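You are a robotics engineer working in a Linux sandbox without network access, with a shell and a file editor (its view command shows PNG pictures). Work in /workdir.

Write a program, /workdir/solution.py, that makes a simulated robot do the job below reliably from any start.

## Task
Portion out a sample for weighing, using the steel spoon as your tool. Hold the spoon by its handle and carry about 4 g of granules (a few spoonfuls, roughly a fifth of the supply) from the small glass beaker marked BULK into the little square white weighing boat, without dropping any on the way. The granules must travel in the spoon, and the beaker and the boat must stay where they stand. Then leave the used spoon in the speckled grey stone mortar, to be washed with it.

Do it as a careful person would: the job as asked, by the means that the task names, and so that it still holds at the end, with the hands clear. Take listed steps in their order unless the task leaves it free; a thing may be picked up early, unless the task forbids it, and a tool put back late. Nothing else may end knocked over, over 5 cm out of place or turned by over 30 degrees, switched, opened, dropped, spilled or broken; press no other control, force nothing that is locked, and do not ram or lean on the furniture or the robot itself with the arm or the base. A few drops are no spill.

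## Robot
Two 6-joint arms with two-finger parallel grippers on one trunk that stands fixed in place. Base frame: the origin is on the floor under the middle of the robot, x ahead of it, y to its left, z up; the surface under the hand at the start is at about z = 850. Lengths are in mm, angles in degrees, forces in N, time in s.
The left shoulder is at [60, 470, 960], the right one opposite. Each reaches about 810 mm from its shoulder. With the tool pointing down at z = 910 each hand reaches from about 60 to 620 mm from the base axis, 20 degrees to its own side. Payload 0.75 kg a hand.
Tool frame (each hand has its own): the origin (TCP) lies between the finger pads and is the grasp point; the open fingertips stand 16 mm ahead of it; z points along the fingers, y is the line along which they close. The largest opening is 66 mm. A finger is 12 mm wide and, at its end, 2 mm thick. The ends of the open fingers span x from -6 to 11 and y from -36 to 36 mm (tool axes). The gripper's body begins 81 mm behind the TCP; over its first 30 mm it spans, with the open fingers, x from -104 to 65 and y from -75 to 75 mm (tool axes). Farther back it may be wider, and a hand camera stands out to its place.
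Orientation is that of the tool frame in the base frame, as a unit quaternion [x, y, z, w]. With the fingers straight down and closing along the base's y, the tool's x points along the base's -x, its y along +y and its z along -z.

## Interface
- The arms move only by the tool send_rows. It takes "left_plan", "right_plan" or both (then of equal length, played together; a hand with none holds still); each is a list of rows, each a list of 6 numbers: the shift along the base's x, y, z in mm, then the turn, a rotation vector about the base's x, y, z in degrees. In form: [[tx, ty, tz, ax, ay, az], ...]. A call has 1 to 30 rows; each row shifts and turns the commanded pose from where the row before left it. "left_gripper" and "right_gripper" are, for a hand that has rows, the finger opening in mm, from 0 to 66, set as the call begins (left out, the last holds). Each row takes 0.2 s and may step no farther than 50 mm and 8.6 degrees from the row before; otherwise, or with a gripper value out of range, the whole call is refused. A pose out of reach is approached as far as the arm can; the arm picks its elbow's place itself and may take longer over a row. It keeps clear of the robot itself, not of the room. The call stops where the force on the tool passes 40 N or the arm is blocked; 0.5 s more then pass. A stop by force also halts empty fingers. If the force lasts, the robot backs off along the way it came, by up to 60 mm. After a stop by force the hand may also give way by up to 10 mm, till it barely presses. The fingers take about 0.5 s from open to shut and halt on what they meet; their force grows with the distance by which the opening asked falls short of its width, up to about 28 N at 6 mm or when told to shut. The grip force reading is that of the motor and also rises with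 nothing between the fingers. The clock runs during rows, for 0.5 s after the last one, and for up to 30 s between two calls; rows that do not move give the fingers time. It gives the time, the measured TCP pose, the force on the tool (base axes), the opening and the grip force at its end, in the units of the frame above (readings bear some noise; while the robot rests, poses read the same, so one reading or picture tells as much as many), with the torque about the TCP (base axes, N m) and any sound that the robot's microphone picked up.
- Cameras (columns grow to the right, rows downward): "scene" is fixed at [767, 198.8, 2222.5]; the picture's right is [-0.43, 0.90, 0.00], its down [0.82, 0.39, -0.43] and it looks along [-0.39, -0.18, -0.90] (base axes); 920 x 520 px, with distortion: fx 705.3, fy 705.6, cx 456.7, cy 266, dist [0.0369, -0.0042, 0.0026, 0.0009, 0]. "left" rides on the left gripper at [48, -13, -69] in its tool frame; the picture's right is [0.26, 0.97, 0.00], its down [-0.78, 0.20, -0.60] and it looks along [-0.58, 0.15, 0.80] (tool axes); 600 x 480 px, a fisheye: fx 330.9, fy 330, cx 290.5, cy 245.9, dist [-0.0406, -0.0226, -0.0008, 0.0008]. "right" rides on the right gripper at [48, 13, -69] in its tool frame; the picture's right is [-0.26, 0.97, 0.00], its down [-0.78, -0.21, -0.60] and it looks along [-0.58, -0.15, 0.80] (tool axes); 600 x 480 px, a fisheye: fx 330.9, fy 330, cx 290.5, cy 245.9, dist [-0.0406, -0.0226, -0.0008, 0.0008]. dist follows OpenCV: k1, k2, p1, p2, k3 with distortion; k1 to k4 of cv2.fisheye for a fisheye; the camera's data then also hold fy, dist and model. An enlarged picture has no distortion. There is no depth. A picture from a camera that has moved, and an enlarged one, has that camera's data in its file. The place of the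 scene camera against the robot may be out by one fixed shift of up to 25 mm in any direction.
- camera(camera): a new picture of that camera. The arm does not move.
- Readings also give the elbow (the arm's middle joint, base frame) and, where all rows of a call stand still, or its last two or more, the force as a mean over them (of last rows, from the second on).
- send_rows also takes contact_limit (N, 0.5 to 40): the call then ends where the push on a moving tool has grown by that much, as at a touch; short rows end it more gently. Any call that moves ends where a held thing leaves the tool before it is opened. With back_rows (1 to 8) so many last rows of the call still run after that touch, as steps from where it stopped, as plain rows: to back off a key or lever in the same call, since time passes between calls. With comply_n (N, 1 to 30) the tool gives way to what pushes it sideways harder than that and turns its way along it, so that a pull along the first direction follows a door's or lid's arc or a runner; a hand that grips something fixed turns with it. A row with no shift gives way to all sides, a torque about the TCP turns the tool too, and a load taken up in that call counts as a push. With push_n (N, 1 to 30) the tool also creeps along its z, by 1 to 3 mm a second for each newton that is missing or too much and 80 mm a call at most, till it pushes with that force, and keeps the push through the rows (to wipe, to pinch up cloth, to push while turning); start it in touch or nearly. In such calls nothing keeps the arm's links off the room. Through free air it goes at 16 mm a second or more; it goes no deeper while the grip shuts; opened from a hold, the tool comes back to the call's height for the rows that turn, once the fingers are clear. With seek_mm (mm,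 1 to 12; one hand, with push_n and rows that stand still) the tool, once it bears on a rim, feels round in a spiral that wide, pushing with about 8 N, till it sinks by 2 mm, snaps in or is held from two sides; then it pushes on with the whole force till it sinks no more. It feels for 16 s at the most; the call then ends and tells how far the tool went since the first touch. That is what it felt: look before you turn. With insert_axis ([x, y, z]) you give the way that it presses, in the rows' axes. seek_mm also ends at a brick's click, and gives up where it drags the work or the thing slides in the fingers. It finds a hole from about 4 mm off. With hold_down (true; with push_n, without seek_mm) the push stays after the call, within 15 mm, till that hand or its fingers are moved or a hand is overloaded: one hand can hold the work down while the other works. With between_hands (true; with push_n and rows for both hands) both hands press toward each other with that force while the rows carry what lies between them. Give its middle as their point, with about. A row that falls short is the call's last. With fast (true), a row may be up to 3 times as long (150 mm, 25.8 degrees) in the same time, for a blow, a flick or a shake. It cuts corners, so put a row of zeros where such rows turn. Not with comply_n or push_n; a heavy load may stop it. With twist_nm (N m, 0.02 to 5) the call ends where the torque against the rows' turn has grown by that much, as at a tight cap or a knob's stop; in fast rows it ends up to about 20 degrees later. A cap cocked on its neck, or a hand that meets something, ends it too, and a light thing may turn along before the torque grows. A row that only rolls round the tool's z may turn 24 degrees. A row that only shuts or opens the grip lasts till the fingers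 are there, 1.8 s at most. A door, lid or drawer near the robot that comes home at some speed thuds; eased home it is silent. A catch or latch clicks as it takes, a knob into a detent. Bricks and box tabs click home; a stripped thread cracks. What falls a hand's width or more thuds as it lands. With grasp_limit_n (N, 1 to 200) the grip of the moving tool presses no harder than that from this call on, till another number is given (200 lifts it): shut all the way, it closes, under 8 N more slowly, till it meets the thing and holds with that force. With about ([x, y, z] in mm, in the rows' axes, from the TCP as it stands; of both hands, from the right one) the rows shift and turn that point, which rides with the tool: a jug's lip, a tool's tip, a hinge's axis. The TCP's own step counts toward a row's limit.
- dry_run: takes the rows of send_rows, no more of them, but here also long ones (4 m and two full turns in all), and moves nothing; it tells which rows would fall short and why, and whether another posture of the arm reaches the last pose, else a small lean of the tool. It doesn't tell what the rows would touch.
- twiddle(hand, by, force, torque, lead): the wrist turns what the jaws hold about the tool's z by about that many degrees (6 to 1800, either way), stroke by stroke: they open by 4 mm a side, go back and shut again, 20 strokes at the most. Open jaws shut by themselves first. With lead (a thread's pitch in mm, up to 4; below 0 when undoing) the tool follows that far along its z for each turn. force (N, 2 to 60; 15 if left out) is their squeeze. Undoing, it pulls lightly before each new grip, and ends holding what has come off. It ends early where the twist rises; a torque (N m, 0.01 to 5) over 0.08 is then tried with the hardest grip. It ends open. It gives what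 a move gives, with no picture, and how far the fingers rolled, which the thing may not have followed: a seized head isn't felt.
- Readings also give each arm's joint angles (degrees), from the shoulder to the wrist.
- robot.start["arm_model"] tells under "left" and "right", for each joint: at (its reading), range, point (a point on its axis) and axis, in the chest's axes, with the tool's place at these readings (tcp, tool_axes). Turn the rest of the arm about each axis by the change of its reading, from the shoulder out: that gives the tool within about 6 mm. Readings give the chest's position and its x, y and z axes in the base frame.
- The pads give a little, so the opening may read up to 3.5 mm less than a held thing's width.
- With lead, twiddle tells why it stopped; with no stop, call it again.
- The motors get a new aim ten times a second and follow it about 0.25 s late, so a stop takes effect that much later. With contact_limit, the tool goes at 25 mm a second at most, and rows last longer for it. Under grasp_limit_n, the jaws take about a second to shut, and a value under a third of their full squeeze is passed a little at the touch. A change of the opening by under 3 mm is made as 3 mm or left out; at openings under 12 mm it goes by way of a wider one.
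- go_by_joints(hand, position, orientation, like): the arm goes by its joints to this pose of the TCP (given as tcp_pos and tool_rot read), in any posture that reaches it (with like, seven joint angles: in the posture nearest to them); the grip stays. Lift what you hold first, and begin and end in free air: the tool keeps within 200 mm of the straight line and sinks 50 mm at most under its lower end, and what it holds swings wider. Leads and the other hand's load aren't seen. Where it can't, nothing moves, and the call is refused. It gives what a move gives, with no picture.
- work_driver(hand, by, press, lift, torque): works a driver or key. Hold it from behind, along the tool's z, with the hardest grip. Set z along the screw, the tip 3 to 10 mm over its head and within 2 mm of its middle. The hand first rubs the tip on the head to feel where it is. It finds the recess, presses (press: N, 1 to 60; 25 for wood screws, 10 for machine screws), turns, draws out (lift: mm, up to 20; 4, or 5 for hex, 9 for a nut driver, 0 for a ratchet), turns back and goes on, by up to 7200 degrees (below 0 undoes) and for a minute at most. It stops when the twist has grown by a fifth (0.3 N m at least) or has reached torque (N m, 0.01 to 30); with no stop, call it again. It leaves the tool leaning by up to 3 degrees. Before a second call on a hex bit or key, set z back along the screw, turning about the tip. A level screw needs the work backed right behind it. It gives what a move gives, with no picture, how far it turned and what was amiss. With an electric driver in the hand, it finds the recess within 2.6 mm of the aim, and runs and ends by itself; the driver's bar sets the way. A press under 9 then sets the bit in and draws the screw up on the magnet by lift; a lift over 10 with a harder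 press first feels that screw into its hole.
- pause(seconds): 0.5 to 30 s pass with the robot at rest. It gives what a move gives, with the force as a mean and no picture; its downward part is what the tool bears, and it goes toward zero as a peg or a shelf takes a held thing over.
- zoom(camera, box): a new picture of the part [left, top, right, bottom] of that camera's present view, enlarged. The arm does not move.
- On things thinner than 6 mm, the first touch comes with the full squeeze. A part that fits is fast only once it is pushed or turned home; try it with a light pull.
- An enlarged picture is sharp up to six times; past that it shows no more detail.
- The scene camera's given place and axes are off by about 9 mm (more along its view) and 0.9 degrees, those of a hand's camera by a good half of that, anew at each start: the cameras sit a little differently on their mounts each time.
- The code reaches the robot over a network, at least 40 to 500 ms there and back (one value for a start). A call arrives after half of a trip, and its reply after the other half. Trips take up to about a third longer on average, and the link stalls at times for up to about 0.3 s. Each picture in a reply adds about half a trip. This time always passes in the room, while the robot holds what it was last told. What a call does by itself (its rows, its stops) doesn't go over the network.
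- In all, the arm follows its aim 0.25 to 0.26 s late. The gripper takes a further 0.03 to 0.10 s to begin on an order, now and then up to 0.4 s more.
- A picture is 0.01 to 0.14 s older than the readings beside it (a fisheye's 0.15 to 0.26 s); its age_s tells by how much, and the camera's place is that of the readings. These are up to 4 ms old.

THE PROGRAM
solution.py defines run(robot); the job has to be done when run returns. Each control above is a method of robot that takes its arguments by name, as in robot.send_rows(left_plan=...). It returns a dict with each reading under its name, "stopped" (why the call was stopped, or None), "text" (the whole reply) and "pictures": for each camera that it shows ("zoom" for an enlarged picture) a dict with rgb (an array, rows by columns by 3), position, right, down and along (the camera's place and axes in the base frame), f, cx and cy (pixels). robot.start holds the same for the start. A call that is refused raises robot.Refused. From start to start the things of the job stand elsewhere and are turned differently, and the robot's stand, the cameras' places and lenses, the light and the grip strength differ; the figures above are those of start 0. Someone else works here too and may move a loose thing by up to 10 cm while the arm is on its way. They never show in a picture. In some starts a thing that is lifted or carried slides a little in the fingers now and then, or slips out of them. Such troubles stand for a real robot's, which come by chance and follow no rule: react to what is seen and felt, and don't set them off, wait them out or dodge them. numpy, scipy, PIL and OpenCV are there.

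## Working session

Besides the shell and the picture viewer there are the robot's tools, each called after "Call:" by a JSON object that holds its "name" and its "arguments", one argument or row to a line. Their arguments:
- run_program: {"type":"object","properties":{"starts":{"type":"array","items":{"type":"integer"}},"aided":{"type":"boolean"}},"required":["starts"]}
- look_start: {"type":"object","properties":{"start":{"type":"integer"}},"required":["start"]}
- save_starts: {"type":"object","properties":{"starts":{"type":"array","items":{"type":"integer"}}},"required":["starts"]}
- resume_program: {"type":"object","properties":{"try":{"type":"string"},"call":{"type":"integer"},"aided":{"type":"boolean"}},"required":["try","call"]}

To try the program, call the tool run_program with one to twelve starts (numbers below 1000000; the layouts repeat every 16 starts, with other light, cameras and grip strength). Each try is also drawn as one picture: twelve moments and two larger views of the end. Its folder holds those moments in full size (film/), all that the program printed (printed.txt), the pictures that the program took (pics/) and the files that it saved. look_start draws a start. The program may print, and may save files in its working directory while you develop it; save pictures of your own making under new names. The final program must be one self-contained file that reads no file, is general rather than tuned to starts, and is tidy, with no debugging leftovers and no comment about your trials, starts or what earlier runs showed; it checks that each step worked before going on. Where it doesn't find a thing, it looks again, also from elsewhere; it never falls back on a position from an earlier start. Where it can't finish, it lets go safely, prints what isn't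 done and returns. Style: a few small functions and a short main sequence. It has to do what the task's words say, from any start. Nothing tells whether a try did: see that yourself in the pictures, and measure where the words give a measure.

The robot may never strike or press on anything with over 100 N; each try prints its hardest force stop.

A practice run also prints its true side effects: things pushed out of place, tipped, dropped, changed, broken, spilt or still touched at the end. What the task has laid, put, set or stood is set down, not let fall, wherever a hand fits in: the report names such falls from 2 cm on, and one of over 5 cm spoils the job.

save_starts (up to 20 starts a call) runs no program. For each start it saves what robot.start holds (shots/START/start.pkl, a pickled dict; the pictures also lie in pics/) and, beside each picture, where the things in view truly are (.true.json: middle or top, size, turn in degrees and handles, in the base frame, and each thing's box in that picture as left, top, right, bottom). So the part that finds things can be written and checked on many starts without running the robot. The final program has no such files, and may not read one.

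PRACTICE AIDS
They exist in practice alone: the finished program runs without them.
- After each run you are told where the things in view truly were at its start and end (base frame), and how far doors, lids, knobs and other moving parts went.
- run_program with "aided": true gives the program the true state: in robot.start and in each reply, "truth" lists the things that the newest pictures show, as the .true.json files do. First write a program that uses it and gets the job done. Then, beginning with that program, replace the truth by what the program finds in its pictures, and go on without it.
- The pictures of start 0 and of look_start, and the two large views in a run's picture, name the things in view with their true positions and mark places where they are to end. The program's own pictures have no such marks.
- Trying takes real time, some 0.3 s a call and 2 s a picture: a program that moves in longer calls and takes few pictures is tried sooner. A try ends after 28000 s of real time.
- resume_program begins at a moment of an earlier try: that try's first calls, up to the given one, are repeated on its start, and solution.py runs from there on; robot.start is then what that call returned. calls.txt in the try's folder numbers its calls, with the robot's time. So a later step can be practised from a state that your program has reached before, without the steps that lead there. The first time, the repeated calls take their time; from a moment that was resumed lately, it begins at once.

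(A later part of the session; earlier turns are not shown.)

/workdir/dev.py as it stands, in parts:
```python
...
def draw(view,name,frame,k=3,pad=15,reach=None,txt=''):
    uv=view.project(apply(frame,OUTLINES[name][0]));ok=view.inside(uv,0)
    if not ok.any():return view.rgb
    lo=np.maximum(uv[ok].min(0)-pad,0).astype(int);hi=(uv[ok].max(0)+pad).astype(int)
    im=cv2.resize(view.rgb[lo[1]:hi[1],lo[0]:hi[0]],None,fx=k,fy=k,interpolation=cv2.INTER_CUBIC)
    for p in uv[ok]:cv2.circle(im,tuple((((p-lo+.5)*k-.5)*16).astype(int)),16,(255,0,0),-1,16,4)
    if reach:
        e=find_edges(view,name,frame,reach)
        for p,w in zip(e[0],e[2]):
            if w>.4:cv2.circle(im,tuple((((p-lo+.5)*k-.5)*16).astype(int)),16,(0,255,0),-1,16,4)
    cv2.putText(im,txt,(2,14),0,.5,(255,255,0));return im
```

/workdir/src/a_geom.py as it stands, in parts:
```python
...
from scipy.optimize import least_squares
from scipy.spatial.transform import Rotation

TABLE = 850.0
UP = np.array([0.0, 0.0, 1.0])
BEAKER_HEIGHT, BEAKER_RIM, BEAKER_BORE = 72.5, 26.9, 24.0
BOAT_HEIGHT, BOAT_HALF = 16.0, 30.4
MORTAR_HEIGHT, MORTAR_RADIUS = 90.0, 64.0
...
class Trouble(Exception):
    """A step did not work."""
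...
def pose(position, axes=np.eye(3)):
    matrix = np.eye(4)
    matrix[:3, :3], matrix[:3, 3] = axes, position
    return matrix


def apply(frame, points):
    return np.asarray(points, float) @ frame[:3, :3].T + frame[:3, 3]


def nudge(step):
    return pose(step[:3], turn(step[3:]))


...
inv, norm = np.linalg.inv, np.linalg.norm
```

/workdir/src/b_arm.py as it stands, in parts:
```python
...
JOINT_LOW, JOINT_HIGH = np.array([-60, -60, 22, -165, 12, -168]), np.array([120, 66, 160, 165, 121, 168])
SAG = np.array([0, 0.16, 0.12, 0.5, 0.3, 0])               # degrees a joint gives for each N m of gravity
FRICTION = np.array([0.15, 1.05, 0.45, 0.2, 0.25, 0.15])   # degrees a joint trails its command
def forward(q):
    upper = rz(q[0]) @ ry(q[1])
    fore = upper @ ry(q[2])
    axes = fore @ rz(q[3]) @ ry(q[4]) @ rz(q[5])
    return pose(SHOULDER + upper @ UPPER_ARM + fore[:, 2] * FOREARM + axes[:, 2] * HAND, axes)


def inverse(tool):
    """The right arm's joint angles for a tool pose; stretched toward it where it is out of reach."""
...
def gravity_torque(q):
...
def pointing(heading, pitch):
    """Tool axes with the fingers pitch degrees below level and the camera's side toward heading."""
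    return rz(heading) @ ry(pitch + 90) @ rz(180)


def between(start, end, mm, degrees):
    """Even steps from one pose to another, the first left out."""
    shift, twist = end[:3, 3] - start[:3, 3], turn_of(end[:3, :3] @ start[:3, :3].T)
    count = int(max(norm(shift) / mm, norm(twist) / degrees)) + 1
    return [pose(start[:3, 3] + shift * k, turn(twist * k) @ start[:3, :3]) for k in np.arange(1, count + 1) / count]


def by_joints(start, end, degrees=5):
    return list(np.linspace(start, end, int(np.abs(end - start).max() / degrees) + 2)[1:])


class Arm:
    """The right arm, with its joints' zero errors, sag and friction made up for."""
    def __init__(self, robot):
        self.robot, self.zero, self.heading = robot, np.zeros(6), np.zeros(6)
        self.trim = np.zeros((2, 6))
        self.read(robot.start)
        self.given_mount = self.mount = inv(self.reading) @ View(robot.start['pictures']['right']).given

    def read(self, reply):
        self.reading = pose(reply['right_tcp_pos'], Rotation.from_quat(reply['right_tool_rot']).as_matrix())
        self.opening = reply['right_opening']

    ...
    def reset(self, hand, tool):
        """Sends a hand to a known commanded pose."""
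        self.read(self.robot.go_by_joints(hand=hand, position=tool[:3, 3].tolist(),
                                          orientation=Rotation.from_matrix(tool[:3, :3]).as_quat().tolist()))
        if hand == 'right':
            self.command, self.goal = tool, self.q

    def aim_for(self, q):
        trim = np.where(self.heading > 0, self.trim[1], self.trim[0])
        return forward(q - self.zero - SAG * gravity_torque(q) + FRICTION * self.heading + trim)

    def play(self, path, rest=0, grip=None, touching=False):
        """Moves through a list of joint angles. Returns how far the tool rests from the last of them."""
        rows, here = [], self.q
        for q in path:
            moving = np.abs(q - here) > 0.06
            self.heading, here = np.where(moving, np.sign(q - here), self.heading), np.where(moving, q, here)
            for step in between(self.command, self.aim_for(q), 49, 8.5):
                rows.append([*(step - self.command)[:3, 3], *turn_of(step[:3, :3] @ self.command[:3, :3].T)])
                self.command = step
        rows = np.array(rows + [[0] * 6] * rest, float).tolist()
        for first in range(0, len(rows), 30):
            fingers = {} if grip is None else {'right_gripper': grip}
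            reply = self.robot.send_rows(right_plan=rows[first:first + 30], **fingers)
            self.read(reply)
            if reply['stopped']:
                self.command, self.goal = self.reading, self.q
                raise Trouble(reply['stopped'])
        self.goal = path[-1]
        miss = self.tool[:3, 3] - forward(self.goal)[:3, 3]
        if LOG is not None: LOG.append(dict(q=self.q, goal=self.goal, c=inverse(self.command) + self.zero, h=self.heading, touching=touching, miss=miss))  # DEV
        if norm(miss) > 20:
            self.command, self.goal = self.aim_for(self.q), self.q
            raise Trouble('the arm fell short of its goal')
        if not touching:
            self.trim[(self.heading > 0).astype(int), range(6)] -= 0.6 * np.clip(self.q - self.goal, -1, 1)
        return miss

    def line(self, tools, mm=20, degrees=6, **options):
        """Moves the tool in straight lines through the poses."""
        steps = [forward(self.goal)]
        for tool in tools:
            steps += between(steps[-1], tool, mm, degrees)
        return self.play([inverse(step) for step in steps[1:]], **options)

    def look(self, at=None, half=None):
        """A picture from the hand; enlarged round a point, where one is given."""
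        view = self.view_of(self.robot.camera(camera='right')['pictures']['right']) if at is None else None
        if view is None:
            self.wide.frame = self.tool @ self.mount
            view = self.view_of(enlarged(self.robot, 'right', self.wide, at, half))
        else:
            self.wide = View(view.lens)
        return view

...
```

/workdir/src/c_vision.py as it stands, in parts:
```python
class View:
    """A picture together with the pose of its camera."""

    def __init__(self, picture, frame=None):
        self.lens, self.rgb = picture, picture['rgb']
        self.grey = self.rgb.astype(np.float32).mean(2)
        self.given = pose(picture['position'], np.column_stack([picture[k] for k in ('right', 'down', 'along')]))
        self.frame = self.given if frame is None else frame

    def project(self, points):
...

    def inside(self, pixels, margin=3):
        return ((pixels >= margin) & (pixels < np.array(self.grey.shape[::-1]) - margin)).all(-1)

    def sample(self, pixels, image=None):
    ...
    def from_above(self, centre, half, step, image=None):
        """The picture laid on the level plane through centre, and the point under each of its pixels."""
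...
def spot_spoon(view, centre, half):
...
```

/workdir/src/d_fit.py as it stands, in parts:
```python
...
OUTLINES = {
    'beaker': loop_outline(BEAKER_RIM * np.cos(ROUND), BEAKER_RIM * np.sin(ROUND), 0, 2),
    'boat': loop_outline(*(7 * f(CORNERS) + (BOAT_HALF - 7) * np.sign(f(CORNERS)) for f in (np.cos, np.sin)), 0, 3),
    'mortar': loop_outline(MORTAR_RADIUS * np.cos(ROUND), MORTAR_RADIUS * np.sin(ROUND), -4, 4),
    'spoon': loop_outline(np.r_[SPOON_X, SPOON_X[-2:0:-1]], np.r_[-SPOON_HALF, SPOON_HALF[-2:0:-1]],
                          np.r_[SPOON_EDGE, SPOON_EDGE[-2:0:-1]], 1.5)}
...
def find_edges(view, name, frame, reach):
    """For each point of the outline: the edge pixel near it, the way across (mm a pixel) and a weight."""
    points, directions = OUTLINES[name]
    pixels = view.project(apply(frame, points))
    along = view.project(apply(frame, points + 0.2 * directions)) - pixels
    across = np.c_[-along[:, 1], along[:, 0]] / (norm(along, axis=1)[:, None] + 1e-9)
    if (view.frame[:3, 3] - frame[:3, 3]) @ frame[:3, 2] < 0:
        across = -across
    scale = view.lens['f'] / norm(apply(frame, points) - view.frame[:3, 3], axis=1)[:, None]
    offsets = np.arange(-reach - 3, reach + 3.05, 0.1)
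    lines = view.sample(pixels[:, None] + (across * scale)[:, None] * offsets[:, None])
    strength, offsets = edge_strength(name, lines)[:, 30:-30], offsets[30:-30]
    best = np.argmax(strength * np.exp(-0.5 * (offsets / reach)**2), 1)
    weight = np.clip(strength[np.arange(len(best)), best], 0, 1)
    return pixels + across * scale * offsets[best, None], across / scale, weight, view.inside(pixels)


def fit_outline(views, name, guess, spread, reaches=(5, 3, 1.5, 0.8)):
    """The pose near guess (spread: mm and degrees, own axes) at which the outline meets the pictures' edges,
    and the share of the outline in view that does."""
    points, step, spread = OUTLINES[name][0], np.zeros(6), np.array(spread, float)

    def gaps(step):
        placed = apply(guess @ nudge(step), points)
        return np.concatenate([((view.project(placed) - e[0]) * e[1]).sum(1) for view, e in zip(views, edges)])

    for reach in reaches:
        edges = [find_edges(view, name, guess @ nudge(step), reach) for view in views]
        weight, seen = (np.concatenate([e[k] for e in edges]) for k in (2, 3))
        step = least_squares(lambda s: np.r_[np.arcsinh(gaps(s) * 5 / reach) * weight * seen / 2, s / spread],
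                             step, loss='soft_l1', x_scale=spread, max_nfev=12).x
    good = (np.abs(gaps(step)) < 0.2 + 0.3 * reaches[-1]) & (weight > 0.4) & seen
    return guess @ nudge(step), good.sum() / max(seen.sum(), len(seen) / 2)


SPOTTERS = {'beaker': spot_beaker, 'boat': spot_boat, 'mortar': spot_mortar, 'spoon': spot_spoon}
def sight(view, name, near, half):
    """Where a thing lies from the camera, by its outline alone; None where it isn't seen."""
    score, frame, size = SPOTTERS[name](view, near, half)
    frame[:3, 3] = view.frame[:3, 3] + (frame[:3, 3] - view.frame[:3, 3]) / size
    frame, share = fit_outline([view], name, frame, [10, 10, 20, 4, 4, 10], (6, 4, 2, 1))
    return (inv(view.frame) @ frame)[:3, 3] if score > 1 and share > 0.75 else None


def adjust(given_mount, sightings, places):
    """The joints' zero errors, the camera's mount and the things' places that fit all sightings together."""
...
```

View /workdir/v/a.png

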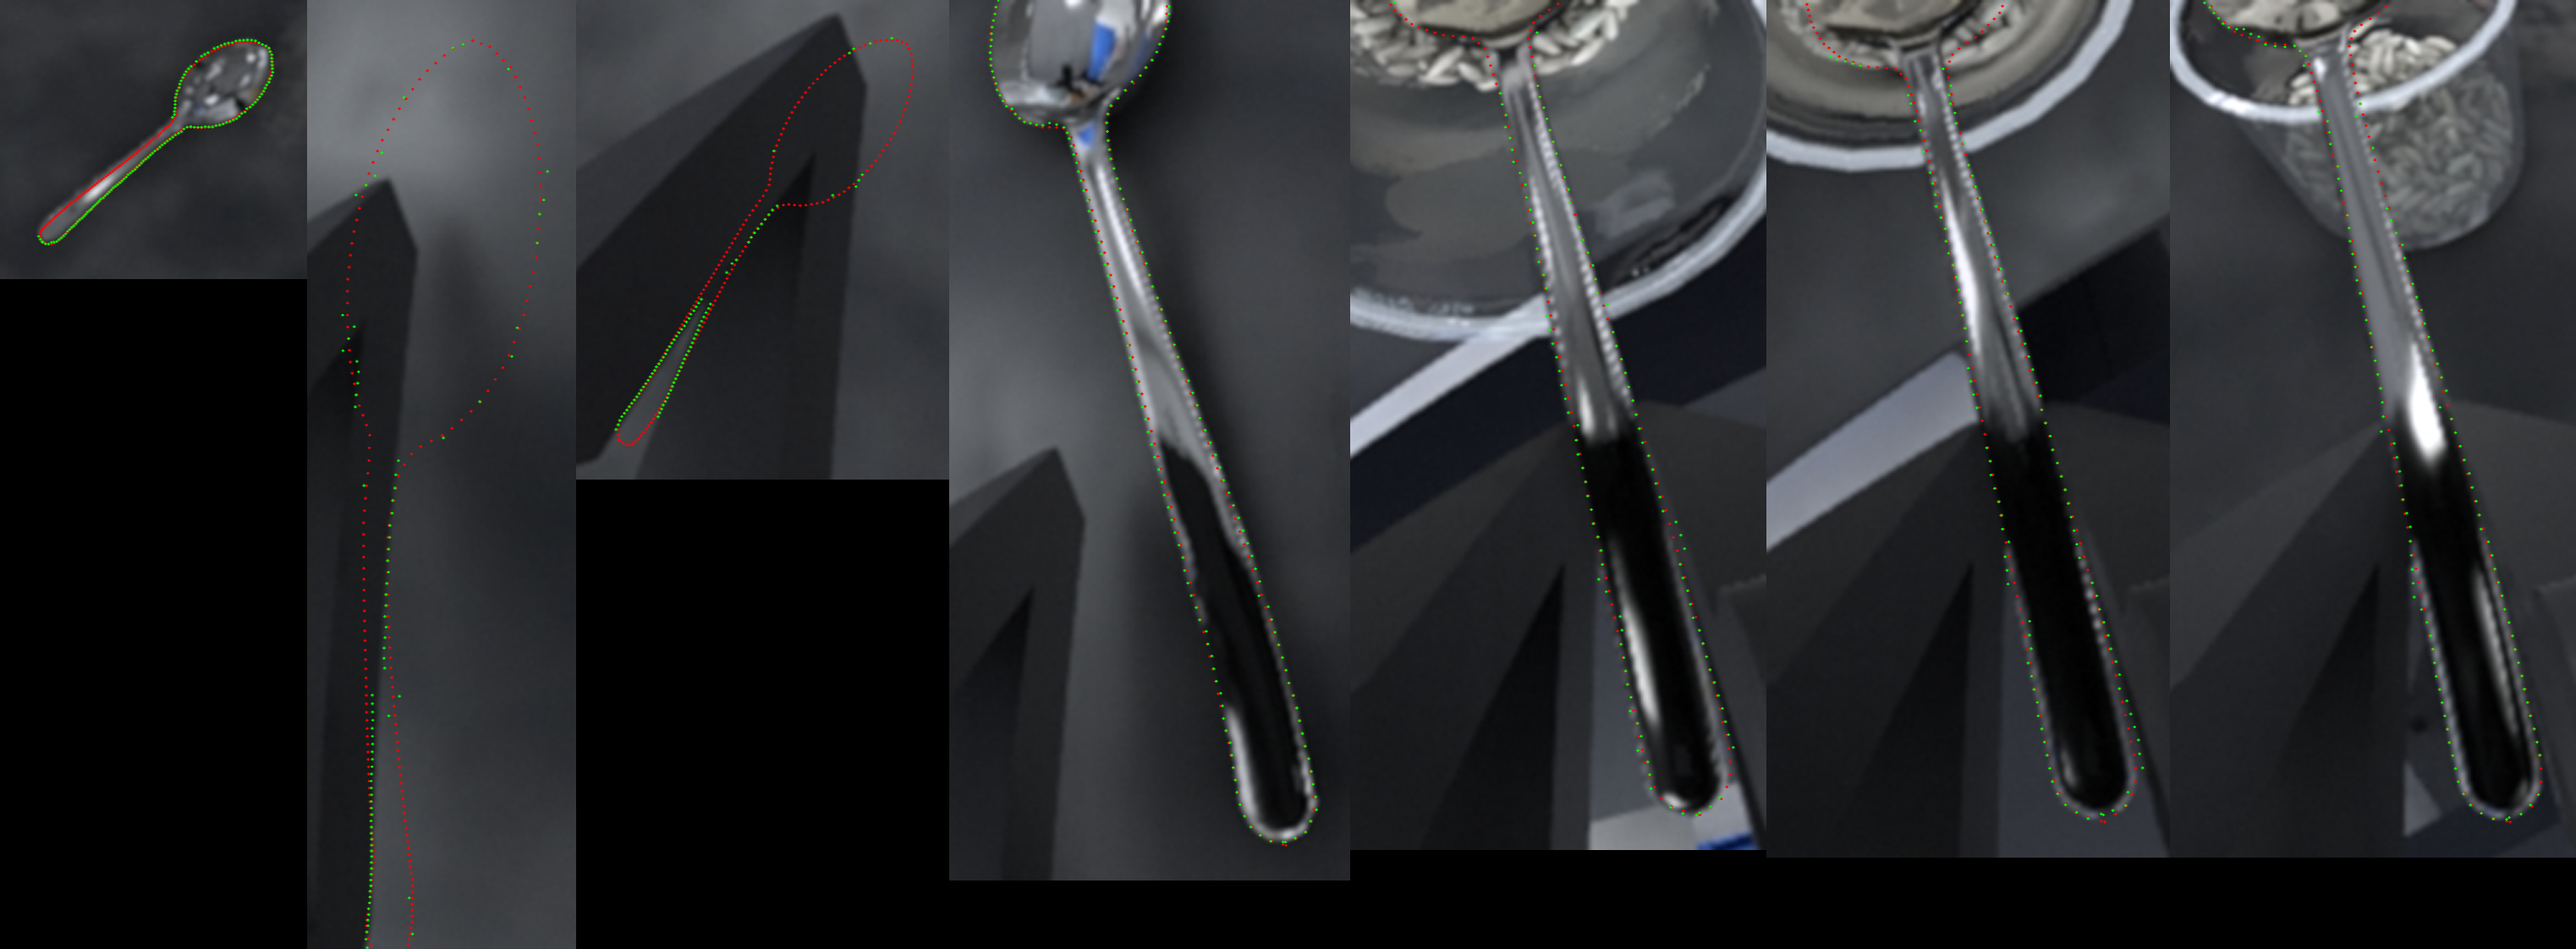

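```bash
cd /workdir && python3 - <<'E'
s=open('src/b_arm.py').read()
s=s.replace("""        self.trim = np.zeros((2, 6))
""","""        self.trim, self.friction, self.hold = np.zeros(6), FRICTION.copy(), None
""")
s=s.replace("""        trim = np.where(self.heading > 0, self.trim[1], self.trim[0])
        return forward(q - self.zero - SAG * gravity_torque(q) + FRICTION * self.heading + trim)
""","""        return forward(q - self.zero - SAG * gravity_torque(q) + self.trim + self.friction * self.heading)
""")
s=s.replace("""            self.trim[(self.heading > 0).astype(int), range(6)] -= 0.6 * np.clip(self.q - self.goal, -1, 1)
""","""            error = np.clip(self.q - self.goal, -1, 1)
            self.trim -= 0.3 * error
            self.friction = np.clip(self.friction - 0.2 * error * self.heading, 0, 2 * FRICTION)
""")
a=s.index("    def look(")
s=s[:a]+'''    def settle(self, tool, within=1.0):
        """Moves straight to a pose and corrects till the tool rests there."""
        for _ in range(4):
            if norm(self.line([tool])) < within:
                break

    def grip(self, opening, rows=3):
        """Sets the fingers with the arm at rest and bearing on nothing."""
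        self.heading = np.zeros(6)
        self.play([self.q], rest=rows, grip=opening, touching=True)

    def look(self):
        return self.view_of(self.robot.camera(camera='right')['pictures']['right'])

    def view_of(self, picture):
        view = View(picture)
        view.angles, view.opening = inverse(view.given @ inv(self.given_mount)), self.opening
        view.tool = forward(view.angles + self.zero)
        view.frame = view.tool @ self.mount
        return view
'''
open('src/b_arm.py','w').write(s)
s=open('src/c_vision.py').read()
s=s.replace("""    def __init__(self, picture, frame=None):
        self.lens, self.rgb = picture, picture['rgb']
""","""    def __init__(self, picture):
        self.lens, self.rgb, self.tool = picture, picture['rgb'], None
""").replace("self.frame = self.given if frame is None else frame","self.frame = self.given.copy()")
s=s.replace('''    def inside(self, pixels, margin=3):
        return ((pixels >= margin) & (pixels < np.array(self.grey.shape[::-1]) - margin)).all(-1)
''','''    def sees(self, points):
        """Which points lie in the picture and not behind a finger."""
        pixels = self.project(points)
        seen = ((pixels >= 4) & (pixels < np.array(self.grey.shape[::-1]) - 4)).all(-1)
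        if self.tool is not None:
            eye, ends = (apply(inv(self.tool), p) for p in (self.frame[:3, 3], points))
            for x in (-6, 9):
                part = (x - eye[0]) / (ends[:, 0] - eye[0] + 1e-9)
                crossing = eye + part[:, None] * (ends - eye)
                seen &= ~((part > 0) & (part < 0.9) & (crossing[:, 2] < 18 - max(x, 0))
                          & (np.abs(crossing[:, 1]) > self.opening / 2 + 2))
        return seen
''')
open('src/c_vision.py','w').write(s)
s=open('src/d_fit.py').read()
s=s.replace("weight, view.inside(pixels)","weight, view.sees(apply(frame, points))")
s=s.replace('''def fit_outline(views, name, guess, spread, reaches=(5, 3, 1.5, 0.8)):
    """The pose near guess (spread: mm and degrees, own axes) at which the outline meets the pictures' edges,
    and the share of the outline in view that does."""
    points, step, spread = OUTLINES[name][0], np.zeros(6), np.array(spread, float)

    def gaps(step):
        placed = apply(guess @ nudge(step), points)
''','''def fit_outline(views, name, guess, spread, reaches=(5, 3, 1.5, 0.8), pivot=(0, 0, 0)):
    """The pose near guess (spread: mm and degrees about pivot, in its own axes) at which the outline meets the
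    pictures' edges, and the share of the outline in view that does."""
    points, step, spread = OUTLINES[name][0], np.zeros(6), np.array(spread, float)

    def moved(step):
        return guess @ pose(pivot) @ nudge(step) @ inv(pose(pivot))

    def gaps(step):
        placed = apply(moved(step), points)
''').replace("guess @ nudge(step), reach)","moved(step), reach)").replace("return guess @ nudge(step), good","return moved(step), good")
open('src/d_fit.py','w').write(s)
s=open('dev.py').read().replace("ok=view.inside(uv,0)","ok=view.sees(apply(frame,OUTLINES[name][0]))");open('dev.py','w').write(s)
E
cat > src/e_bench.py <<'E'


WORK_CENTRE, WORK_HALF = np.array([400.0, -80.0, TABLE]), (200, 470)
CARRY_HEIGHT, SAFE_HEIGHT = 98.0, 125.0
HAND_POINTS = np.array([[x, y * w, z] for z in (-81, -111, -150) for y in (-1, -0.5, 0, 0.5, 1)
                        for x, w in ((-104, 45), (-75, 50), (-45, 60), (-15, 75), (15, 75), (40, 55), (65, 35))]
                       + [[x, 13 + y, -62] for x in (35, 65) for y in (-18, 18)], float)
FINGER_POINTS = np.array([[x, y, z] for z, xs, w in ((14, (0,), 5), (0, (-6, 9), 8), (-20, (-8, 14), 15),
                                                     (-40, (-12, 20), 28), (-60, (-16, 25), 40))
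                          for x in xs for y in (-w, 0, w)], float)
SPOON_POINTS = np.vstack([OUTLINES['spoon'][0][::5], [[-23, 0, -9.3], [-12, 0, -7.6], [-34, 0, -7.2]]])


class Bench:
    """Where the things of the job stand, and how high the bench is built up everywhere else."""

    def __init__(self, robot):
        self.robot, self.at, self.z, self.shift = robot, {}, TABLE, np.zeros(3)
        self.clutter = np.zeros((0, 2))

    def overhead(self):
        view = View(self.robot.camera(camera='scene')['pictures']['scene'])
        view.frame[:3, 3] += self.shift
        return view

    def note_clutter(self, view):
        """Takes everything bright or coloured that isn't part of the job for a tall thing."""
        view.frame = pose(self.shift) @ view.given
        image, points = view.from_above(np.array([460.0, -100.0, TABLE]), (300, 640), 4, view.rgb)
        grey = image.mean(2)
        marked = (grey > 2.5 * np.median(grey[60:-60, 30:-30])) | (np.ptp(image, axis=2) > 40)
        for name, radius in (('boat', 60), ('beaker', 55), ('mortar', 105)):
            marked &= norm(points[..., :2] - self.at[name][:2, 3], axis=2) > radius
        marked = cv2.morphologyEx(marked.astype(np.uint8), cv2.MORPH_OPEN, np.ones((5, 5), np.uint8))
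        _, blobs = cv2.connectedComponents(marked)
        marked[np.isin(blobs, blobs[:, :12])] = 0
        self.clutter = points[::3, ::3][marked[::3, ::3] > 0][:, :2]

    def height(self, points, margin=12, but=None):
        """The height of what stands within margin of each point."""
        x = points[:, 0]
        height = np.where((x < 185) | (x > 640), 50.0, 0)
        if len(self.clutter):
            height[cKDTree(self.clutter).query(points[:, :2])[0] < margin + 12] = 92
        for name, radius, top in (('boat', 41, BOAT_HEIGHT), ('beaker', 29, BEAKER_HEIGHT),
                                  ('mortar', MORTAR_RADIUS, MORTAR_HEIGHT)):
            if name != but and name in self.at:
                near = norm(points[:, :2] - self.at[name][:2, 3], axis=1) < radius + margin
                height = np.maximum(height, near * top)
        return self.z + height

    def room(self, tools, points, **options):
        """The least gap between points of the tool and what stands below them."""
        placed = np.vstack([apply(tool, points) for tool in tools])
        return (placed[:, 2] - self.height(placed, **options)).min()


def slack(tools):
    """How many degrees the joints stay inside their ranges along a run of poses."""
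    q = np.array([inverse(tool) for tool in tools])
    if len(q) > 1 and np.abs(np.diff(q, axis=0)).max() > 90:
        return -90
    return min((q - JOINT_LOW).min(), (JOINT_HIGH - q).min())


def carried(arm):
    """Points of the hand and of what it holds."""
    return np.vstack([HAND_POINTS, FINGER_POINTS] + ([] if arm.hold is None else [apply(arm.hold, SPOON_POINTS)]))


def raised(tool, by):
    return pose(UP * by) @ tool


def travel(arm, bench, tool, **options):
    """Goes to a pose by the lowest arch that keeps the hand and its load off everything."""
    points, start = carried(arm), forward(arm.goal)

    def lifted(end, level):
        rise = max(0, bench.z + level - apply(end, points)[:, 2].min())
        return [inverse(step) for step in between(end, raised(end, rise), 25, 5)]

    for level in (0, 50, 85, 110, 140, 180, 220):
        up, down = lifted(start, level), lifted(tool, level)[::-1] + [inverse(tool)]
        over = by_joints(up[-1], down[0])
        ends = min(bench.room([start], points), bench.room([tool], points))
        if bench.room([forward(q) for q in over], points, margin=20) >= min(15, ends + 10 * (level > 0)):
            break
    return arm.play(up + over + down[1:], **options)


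def viewpoints(bench, arm, target, distance, ray=(-0.33, -0.1, 0.94), pitches=(50, 75, 100, 125)):
    """Free tool poses from which the hand's camera has a point along a ray of the tool's axes."""
    found, points = [], carried(arm)
    for pitch in pitches:
        for heading in range(0, 360, 15):
            axes = pointing(heading, pitch)
            tool = pose(target - axes @ (arm.mount[:3, 3] + distance * np.array(ray) / norm(ray)), axes)
            if slack([tool]) > 0 and bench.room([tool], points, margin=30) > 25:
                found.append(tool)
    if not found:
        raise Trouble('found no place to look from')
    return found


def nearest(arm, tools):
    return sorted(tools, key=lambda tool: norm(inverse(tool) - arm.goal))


def spot_anywhere(arm, bench, name):
    """Finds a thing from overhead, else with the hand's camera from several places."""
    score, frame, _ = SPOTTERS[name](bench.overhead(), WORK_CENTRE, WORK_HALF)
    if score > 1:
        yield frame
    for y in (-330, -130, 60):
        place = np.array([380.0, y, bench.z])
        travel(arm, bench, nearest(arm, viewpoints(bench, arm, place, 330, pitches=(60, 90, 110)))[0], rest=2)
        for view, centre, half in ((arm.look(), place, (170, 200)), (bench.overhead(), WORK_CENTRE, WORK_HALF)):
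            score, frame, _ = SPOTTERS[name](view, centre, half)
            if score > 1:
                yield frame


def survey(arm, bench):
    """Finds the beaker, the boat and the mortar, and calibrates the arm and its camera on the first two."""
    overhead = bench.overhead()
    for name in ('beaker', 'boat', 'mortar'):
        score, frame, _ = SPOTTERS[name](overhead, WORK_CENTRE, WORK_HALF)
        bench.at[name] = frame if score > 1 else next(spot_anywhere(arm, bench, name))
    rough = {name: bench.at[name][:3, 3].copy() for name in ('beaker', 'boat')}
    middle, apart = np.mean(list(rough.values()), 0), norm(rough['beaker'] - rough['boat'])
    tools = sorted(viewpoints(bench, arm, middle, max(230, 1.3 * apart)), key=lambda tool: inverse(tool)[5])
    sightings, places = [], rough
    for k in np.linspace(0, len(tools) - 1, 9).round().astype(int):
        travel(arm, bench, pose(np.mean(list(places.values()), 0) - middle) @ tools[k], rest=2)
        view = arm.look()
        for name in places:
            seen = sight(view, name, places[name], 60 if sightings else 90)
            sightings += [] if seen is None else [(view.angles, name, seen)]
        if sightings:
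            zero, arm.mount, places, errors = adjust(arm.given_mount, sightings, rough)
            arm.zero, arm.goal = zero, arm.goal + zero - arm.zero
    say('calibration', len(sightings), arm.zero, (arm.mount - arm.given_mount)[:3, 3], places, errors)  # DEV
    if len(sightings) < 11 or np.percentile(errors, 85) > 1.5:
        raise Trouble('could not calibrate the hand on the beaker and the boat')
    bench.z = places['boat'][2] - BOAT_HEIGHT
    bench.shift = np.mean([places[name] - rough[name] for name in places], 0)
    bench.at['mortar'][:3, 3] += bench.shift
    for name in places:
        bench.at[name][:3, 3] = places[name]
    bench.note_clutter(overhead)
E
sed -i 's/^from scipy.spatial.transform import Rotation/from scipy.spatial import cKDTree\nfrom scipy.spatial.transform import Rotation/' src/a_geom.py
cat > devhead.py <<'E'
import pickle as _pk, numpy as _np
_np.set_printoptions(precision=2, suppress=True, linewidth=200)
LOG = []
def say(*a): print(*a)
def thing(r, name):
    for t in r.get('truth', []):
        if name in t['name']: return t
E
cat > exp7.py <<'E'
def run(robot):
    arm=Arm(robot);bench=Bench(robot)
    arm.reset('left',pose([300,560,1130],pointing(200,90)))
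    arm.reset('right',pose([250,-560,1130],pointing(155,90)))
    survey(arm,bench)
    say('z',bench.z,'shift',bench.shift,'clutter',len(bench.clutter))
    S=next(spot_anywhere(arm,bench,'spoon'));c=apply(S,[-70,0,0]);views=[]
    T=sorted(viewpoints(bench,arm,c,170),key=lambda t:inverse(t)[5])
    for k in np.linspace(0,len(T)-1,4).astype(int):
        travel(arm,bench,T[k],rest=2);v=arm.look();views.append(('spoon',v))
        sc,F,_=spot_spoon(v,c,30);G,sh=fit_outline([v],'spoon',F,[6,6,1,12,.5,5],pivot=(-70,0,-9))
        say(sc,sh,apply(G,[-70,0,0]),Rotation.from_matrix(G[:3,:3]).as_euler('ZYX',degrees=True))
    for name,d,n in (('beaker',110,2),('mortar',260,4)):
        T=sorted(viewpoints(bench,arm,bench.at[name][:3,3],d,pitches=(20,35,50,75,100,125) if name=='mortar' else (75,100)),key=lambda t:inverse(t)[5])
        for k in np.linspace(0,len(T)-1,n).astype(int):
            travel(arm,bench,T[k],rest=2);v=arm.look();views.append((name,v))
    _pk.dump(dict(views=[(n,v.lens,v.tool,v.frame,v.opening) for n,v in views],at=bench.at,z=bench.z,S=G,log=LOG,clutter=bench.clutter),open('log.pkl','wb'))
E
cat devhead.py src/*.py exp7.py > solution.py
```

```text
(no output)
```

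Call:
{"name": "run_program", "arguments": {
  "starts": [12,7],
  "aided": true
}}

```text
start 12: the program crashed; ended at 88 s after 33 calls; force stops 0; side effects: none; picture: runs/019_start12/film.png
truly, at the start (base frame, mm): sampling spoon middle [381.0, -347.0, 857.0], turned 167.0 degrees; beaker middle [331.0, -251.0, 886.0], turned -83.0 degrees; weighing boat middle [379.0, -38.0, 858.0], turned -69.0 degrees; mortar middle [410.0, 92.0, 895.0], turned 1.0 degrees; bench towel middle [371.0, 698.0, 851.0], its own corners [[250.0, 849.0, 852.0], [258.0, 551.0, 852.0], [482.0, 552.0, 851.0], [473.0, 849.0, 851.0]], 100% lying open; granulate jar cap middle [548.0, -500.0, 927.0], turned -96.0 degrees; blister pouch middle [578.0, 520.0, 854.0], turned -96.0 degrees; granulate jar middle [548.0, -500.0, 891.0], turned -96.0 degrees; blister pouch middle [578.0, 630.0, 854.0], turned -91.0 degrees
truly, at the end (base frame, mm): sampling spoon middle [381.0, -347.0, 857.0], turned 167.0 degrees; beaker middle [331.0, -251.0, 886.0], turned -83.0 degrees; weighing boat middle [379.0, -38.0, 858.0], turned -69.0 degrees; mortar middle [410.0, 92.0, 895.0], turned 1.0 degrees; granulate jar cap middle [548.0, -500.0, 927.0], turned -96.0 degrees; granulate jar middle [548.0, -500.0, 891.0], turned -96.0 degrees; bench towel middle [371.0, 698.0, 851.0], its own corners [[250.0, 849.0, 852.0], [258.0, 551.0, 852.0], [482.0, 552.0, 851.0], [473.0, 849.0, 851.0]], 100% lying open; test sieve middle [667.0, -400.0, 867.0], turned -90.0 degrees; blister pouch middle [578.0, 520.0, 854.0], turned -96.0 degrees; blister pouch middle [578.0, 630.0, 854.0], turned -91.0 degrees; test sieve middle [667.0, -270.0, 867.0], turned -90.0 degrees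; release card middle [518.0, -720.0, 851.0], turned -86.0 degrees; blister pouch middle [578.0, 740.0, 854.0], turned -86.0 degrees
truly, parts that move: prep bench fourth drawer slides from 0 (shut) to 380 (open) mm: 0 at the start, 0 to 0 on the way, 0 at the end; prep bench fifth drawer slides from 0 (shut) to 380 (open) mm: 0 at the start, 0 to 0 on the way, 0 at the end
calibration 17 [ 0.    0.16 -0.28 -0.37  0.85 -0.47] [ 6.86  7.18 -4.55] {'beaker': array([ 330.08, -252.53,  921.71]), 'boat': array([377.94, -39.19, 865.21])} [0.28 0.27 0.31 0.32 0.13 0.17 0.11 0.3  0.46 0.17 0.21 0.24 0.22 0.55 0.19 0.2  0.33]
z 849.2123692802229 shift [-24.34 -15.41  -0.79] clutter 258
1.2858915328979492 0.28780487804878047 [ 250.21 -392.19  858.93] [-86.32  -0.98  19.13]
1.0877383748690288 0.4195121951219512 [ 237.85 -432.63  860.41] [94.19 -0.05  0.2 ]
0.915134847164154 0.424390243902439 [ 247.89 -420.11  858.3 ] [96.11 -0.86 27.22]
1.2137964367866516 0.4097560975609756 [ 256.18 -447.42  858.25] [ 78.25  -1.63 -21.59]
Traceback (most recent call last):
  File "solution.py", line 627, in run
    T=sorted(viewpoints(bench,arm,bench.at[name][:3,3],d,pitches=(20,35,50,75,100,125) if name=='mortar' else (75,100)),key=lambda t:inverse(t)[5])
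             ~~~~~~~~~~^^^^^^^^^^^^^^^^^^^^^^^^^^^^^^^^^^^^^^^^^^^^^^^^^^^^^^^^^^^^^^^^^^^^^^^^^^^^^^^^^^^^^^^^^^^^^^^^
  File "solution.py", line 564, in viewpoints
    raise Trouble('found no place to look from')
<run_path>.Trouble: found no place to look from

start 7: the program crashed; ended at 81 s after 33 calls; force stops 0; side effects: none; picture: runs/019_start7/film.png
truly, at the start (base frame, mm): sampling spoon middle [278.0, -333.0, 857.0], turned -6.0 degrees; beaker middle [393.0, -137.0, 886.0], turned -102.0 degrees; weighing boat middle [242.0, -46.0, 858.0], turned -128.0 degrees; mortar middle [261.0, 124.0, 895.0], turned 8.0 degrees; granulate jar cap middle [498.0, -400.0, 927.0], turned -96.0 degrees; granulate jar middle [498.0, -400.0, 891.0], turned -96.0 degrees; blister pouch middle [529.0, 620.0, 854.0], turned -96.0 degrees; blister pouch middle [529.0, 730.0, 854.0], turned -91.0 degrees; release card middle [468.0, -620.0, 851.0], turned -86.0 degrees; bench towel middle [321.0, 798.0, 851.0], its own corners [[200.0, 949.0, 852.0], [209.0, 651.0, 852.0], [432.0, 652.0, 851.0], [424.0, 948.0, 851.0]], 100% lying open; foam stopper middle [718.0, 620.0, 869.0]; test sieve middle [678.0, -353.0, 867.0], turned -90.0 degrees; pestle middle [698.0, 277.0, 869.0], turned -80.0 degrees; rubber stamp middle [618.0, -570.0, 889.0], turned -90.0 degrees
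truly, at the end (base frame, mm): sampling spoon middle [278.0, -333.0, 857.0], turned -6.0 degrees; beaker middle [393.0, -137.0, 886.0], turned -102.0 degrees; weighing boat middle [242.0, -46.0, 858.0], turned -128.0 degrees; mortar middle [261.0, 124.0, 895.0], turned 8.0 degrees; granulate jar cap middle [498.0, -400.0, 927.0], turned -96.0 degrees; granulate jar middle [498.0, -400.0, 891.0], turned -96.0 degrees; prep bench fourth drawer middle [394.0, -160.0, 692.0], slid to 0.0 (shut 0.0, open 380.0); blister pouch middle [529.0, 620.0, 854.0], turned -96.0 degrees; bench towel middle [321.0, 798.0, 851.0], its own corners [[200.0, 949.0, 852.0], [209.0, 651.0, 852.0], [432.0, 652.0, 851.0], [424.0, 948.0, 851.0]], 100% lying open; test sieve middle [678.0, -223.0, 867.0], turned -90.0 degrees; test sieve middle [678.0, -353.0, 867.0], turned -90.0 degrees; release card middle [468.0, -620.0, 851.0], turned -86.0 degrees; blister pouch middle [529.0, 730.0, 854.0], turned -91.0 degrees; prep bench fifth drawer middle [394.0, -600.0, 692.0], slid to 0.0 (shut 0.0, open 380.0); test sieve middle [678.0, -93.0, 867.0], turned -90.0 degrees; rubber stamp middle [618.0, -570.0, 889.0], turned -90.0 degrees
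truly, parts that move: prep bench fourth drawer slides from 0 (shut) to 380 (open) mm: 0 at the start, 0 to 0 on the way, 0 at the end; prep bench fifth drawer slides from 0 (shut) to 380 (open) mm: 0 at the start, 0 to 0 on the way, 0 at the end
calibration 17 [ 0.   -0.32  0.16  0.3   1.19 -3.07] [-6.81  0.9   0.54] {'beaker': array([ 388.68, -137.02,  922.91]), 'boat': array([237.53, -46.63, 866.41])} [0.33 0.42 0.11 0.36 0.24 0.73 0.16 0.15 0.1  0.2  0.14 0.23 0.19 0.19 0.32 0.12 0.34]
z 850.4057324036215 shift [ 10.6  -11.27   0.41] clutter 247
2.496255437533061 0.8439024390243902 [ 275.07 -333.27  862.71] [-6.25  0.24 -2.18]
1.9570332765579224 0.7024390243902439 [ 274.47 -334.79  862.64] [-4.98  1.22  2.68]
1.8518930673599243 0.717948717948718 [ 275.52 -334.08  861.96] [-5.54  0.63  2.48]
1.5590031941731772 0.34146341463414637 [ 274.96 -339.83  859.37] [167.12   0.1    0.91]
Traceback (most recent call last):
  File "solution.py", line 627, in run
    T=sorted(viewpoints(bench,arm,bench.at[name][:3,3],d,pitches=(20,35,50,75,100,125) if name=='mortar' else (75,100)),key=lambda t:inverse(t)[5])
             ~~~~~~~~~~^^^^^^^^^^^^^^^^^^^^^^^^^^^^^^^^^^^^^^^^^^^^^^^^^^^^^^^^^^^^^^^^^^^^^^^^^^^^^^^^^^^^^^^^^^^^^^^^
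  File "solution.py", line 564, in viewpoints
    raise Trouble('found no place to look from')
<run_path>.Trouble: found no place to look from
```

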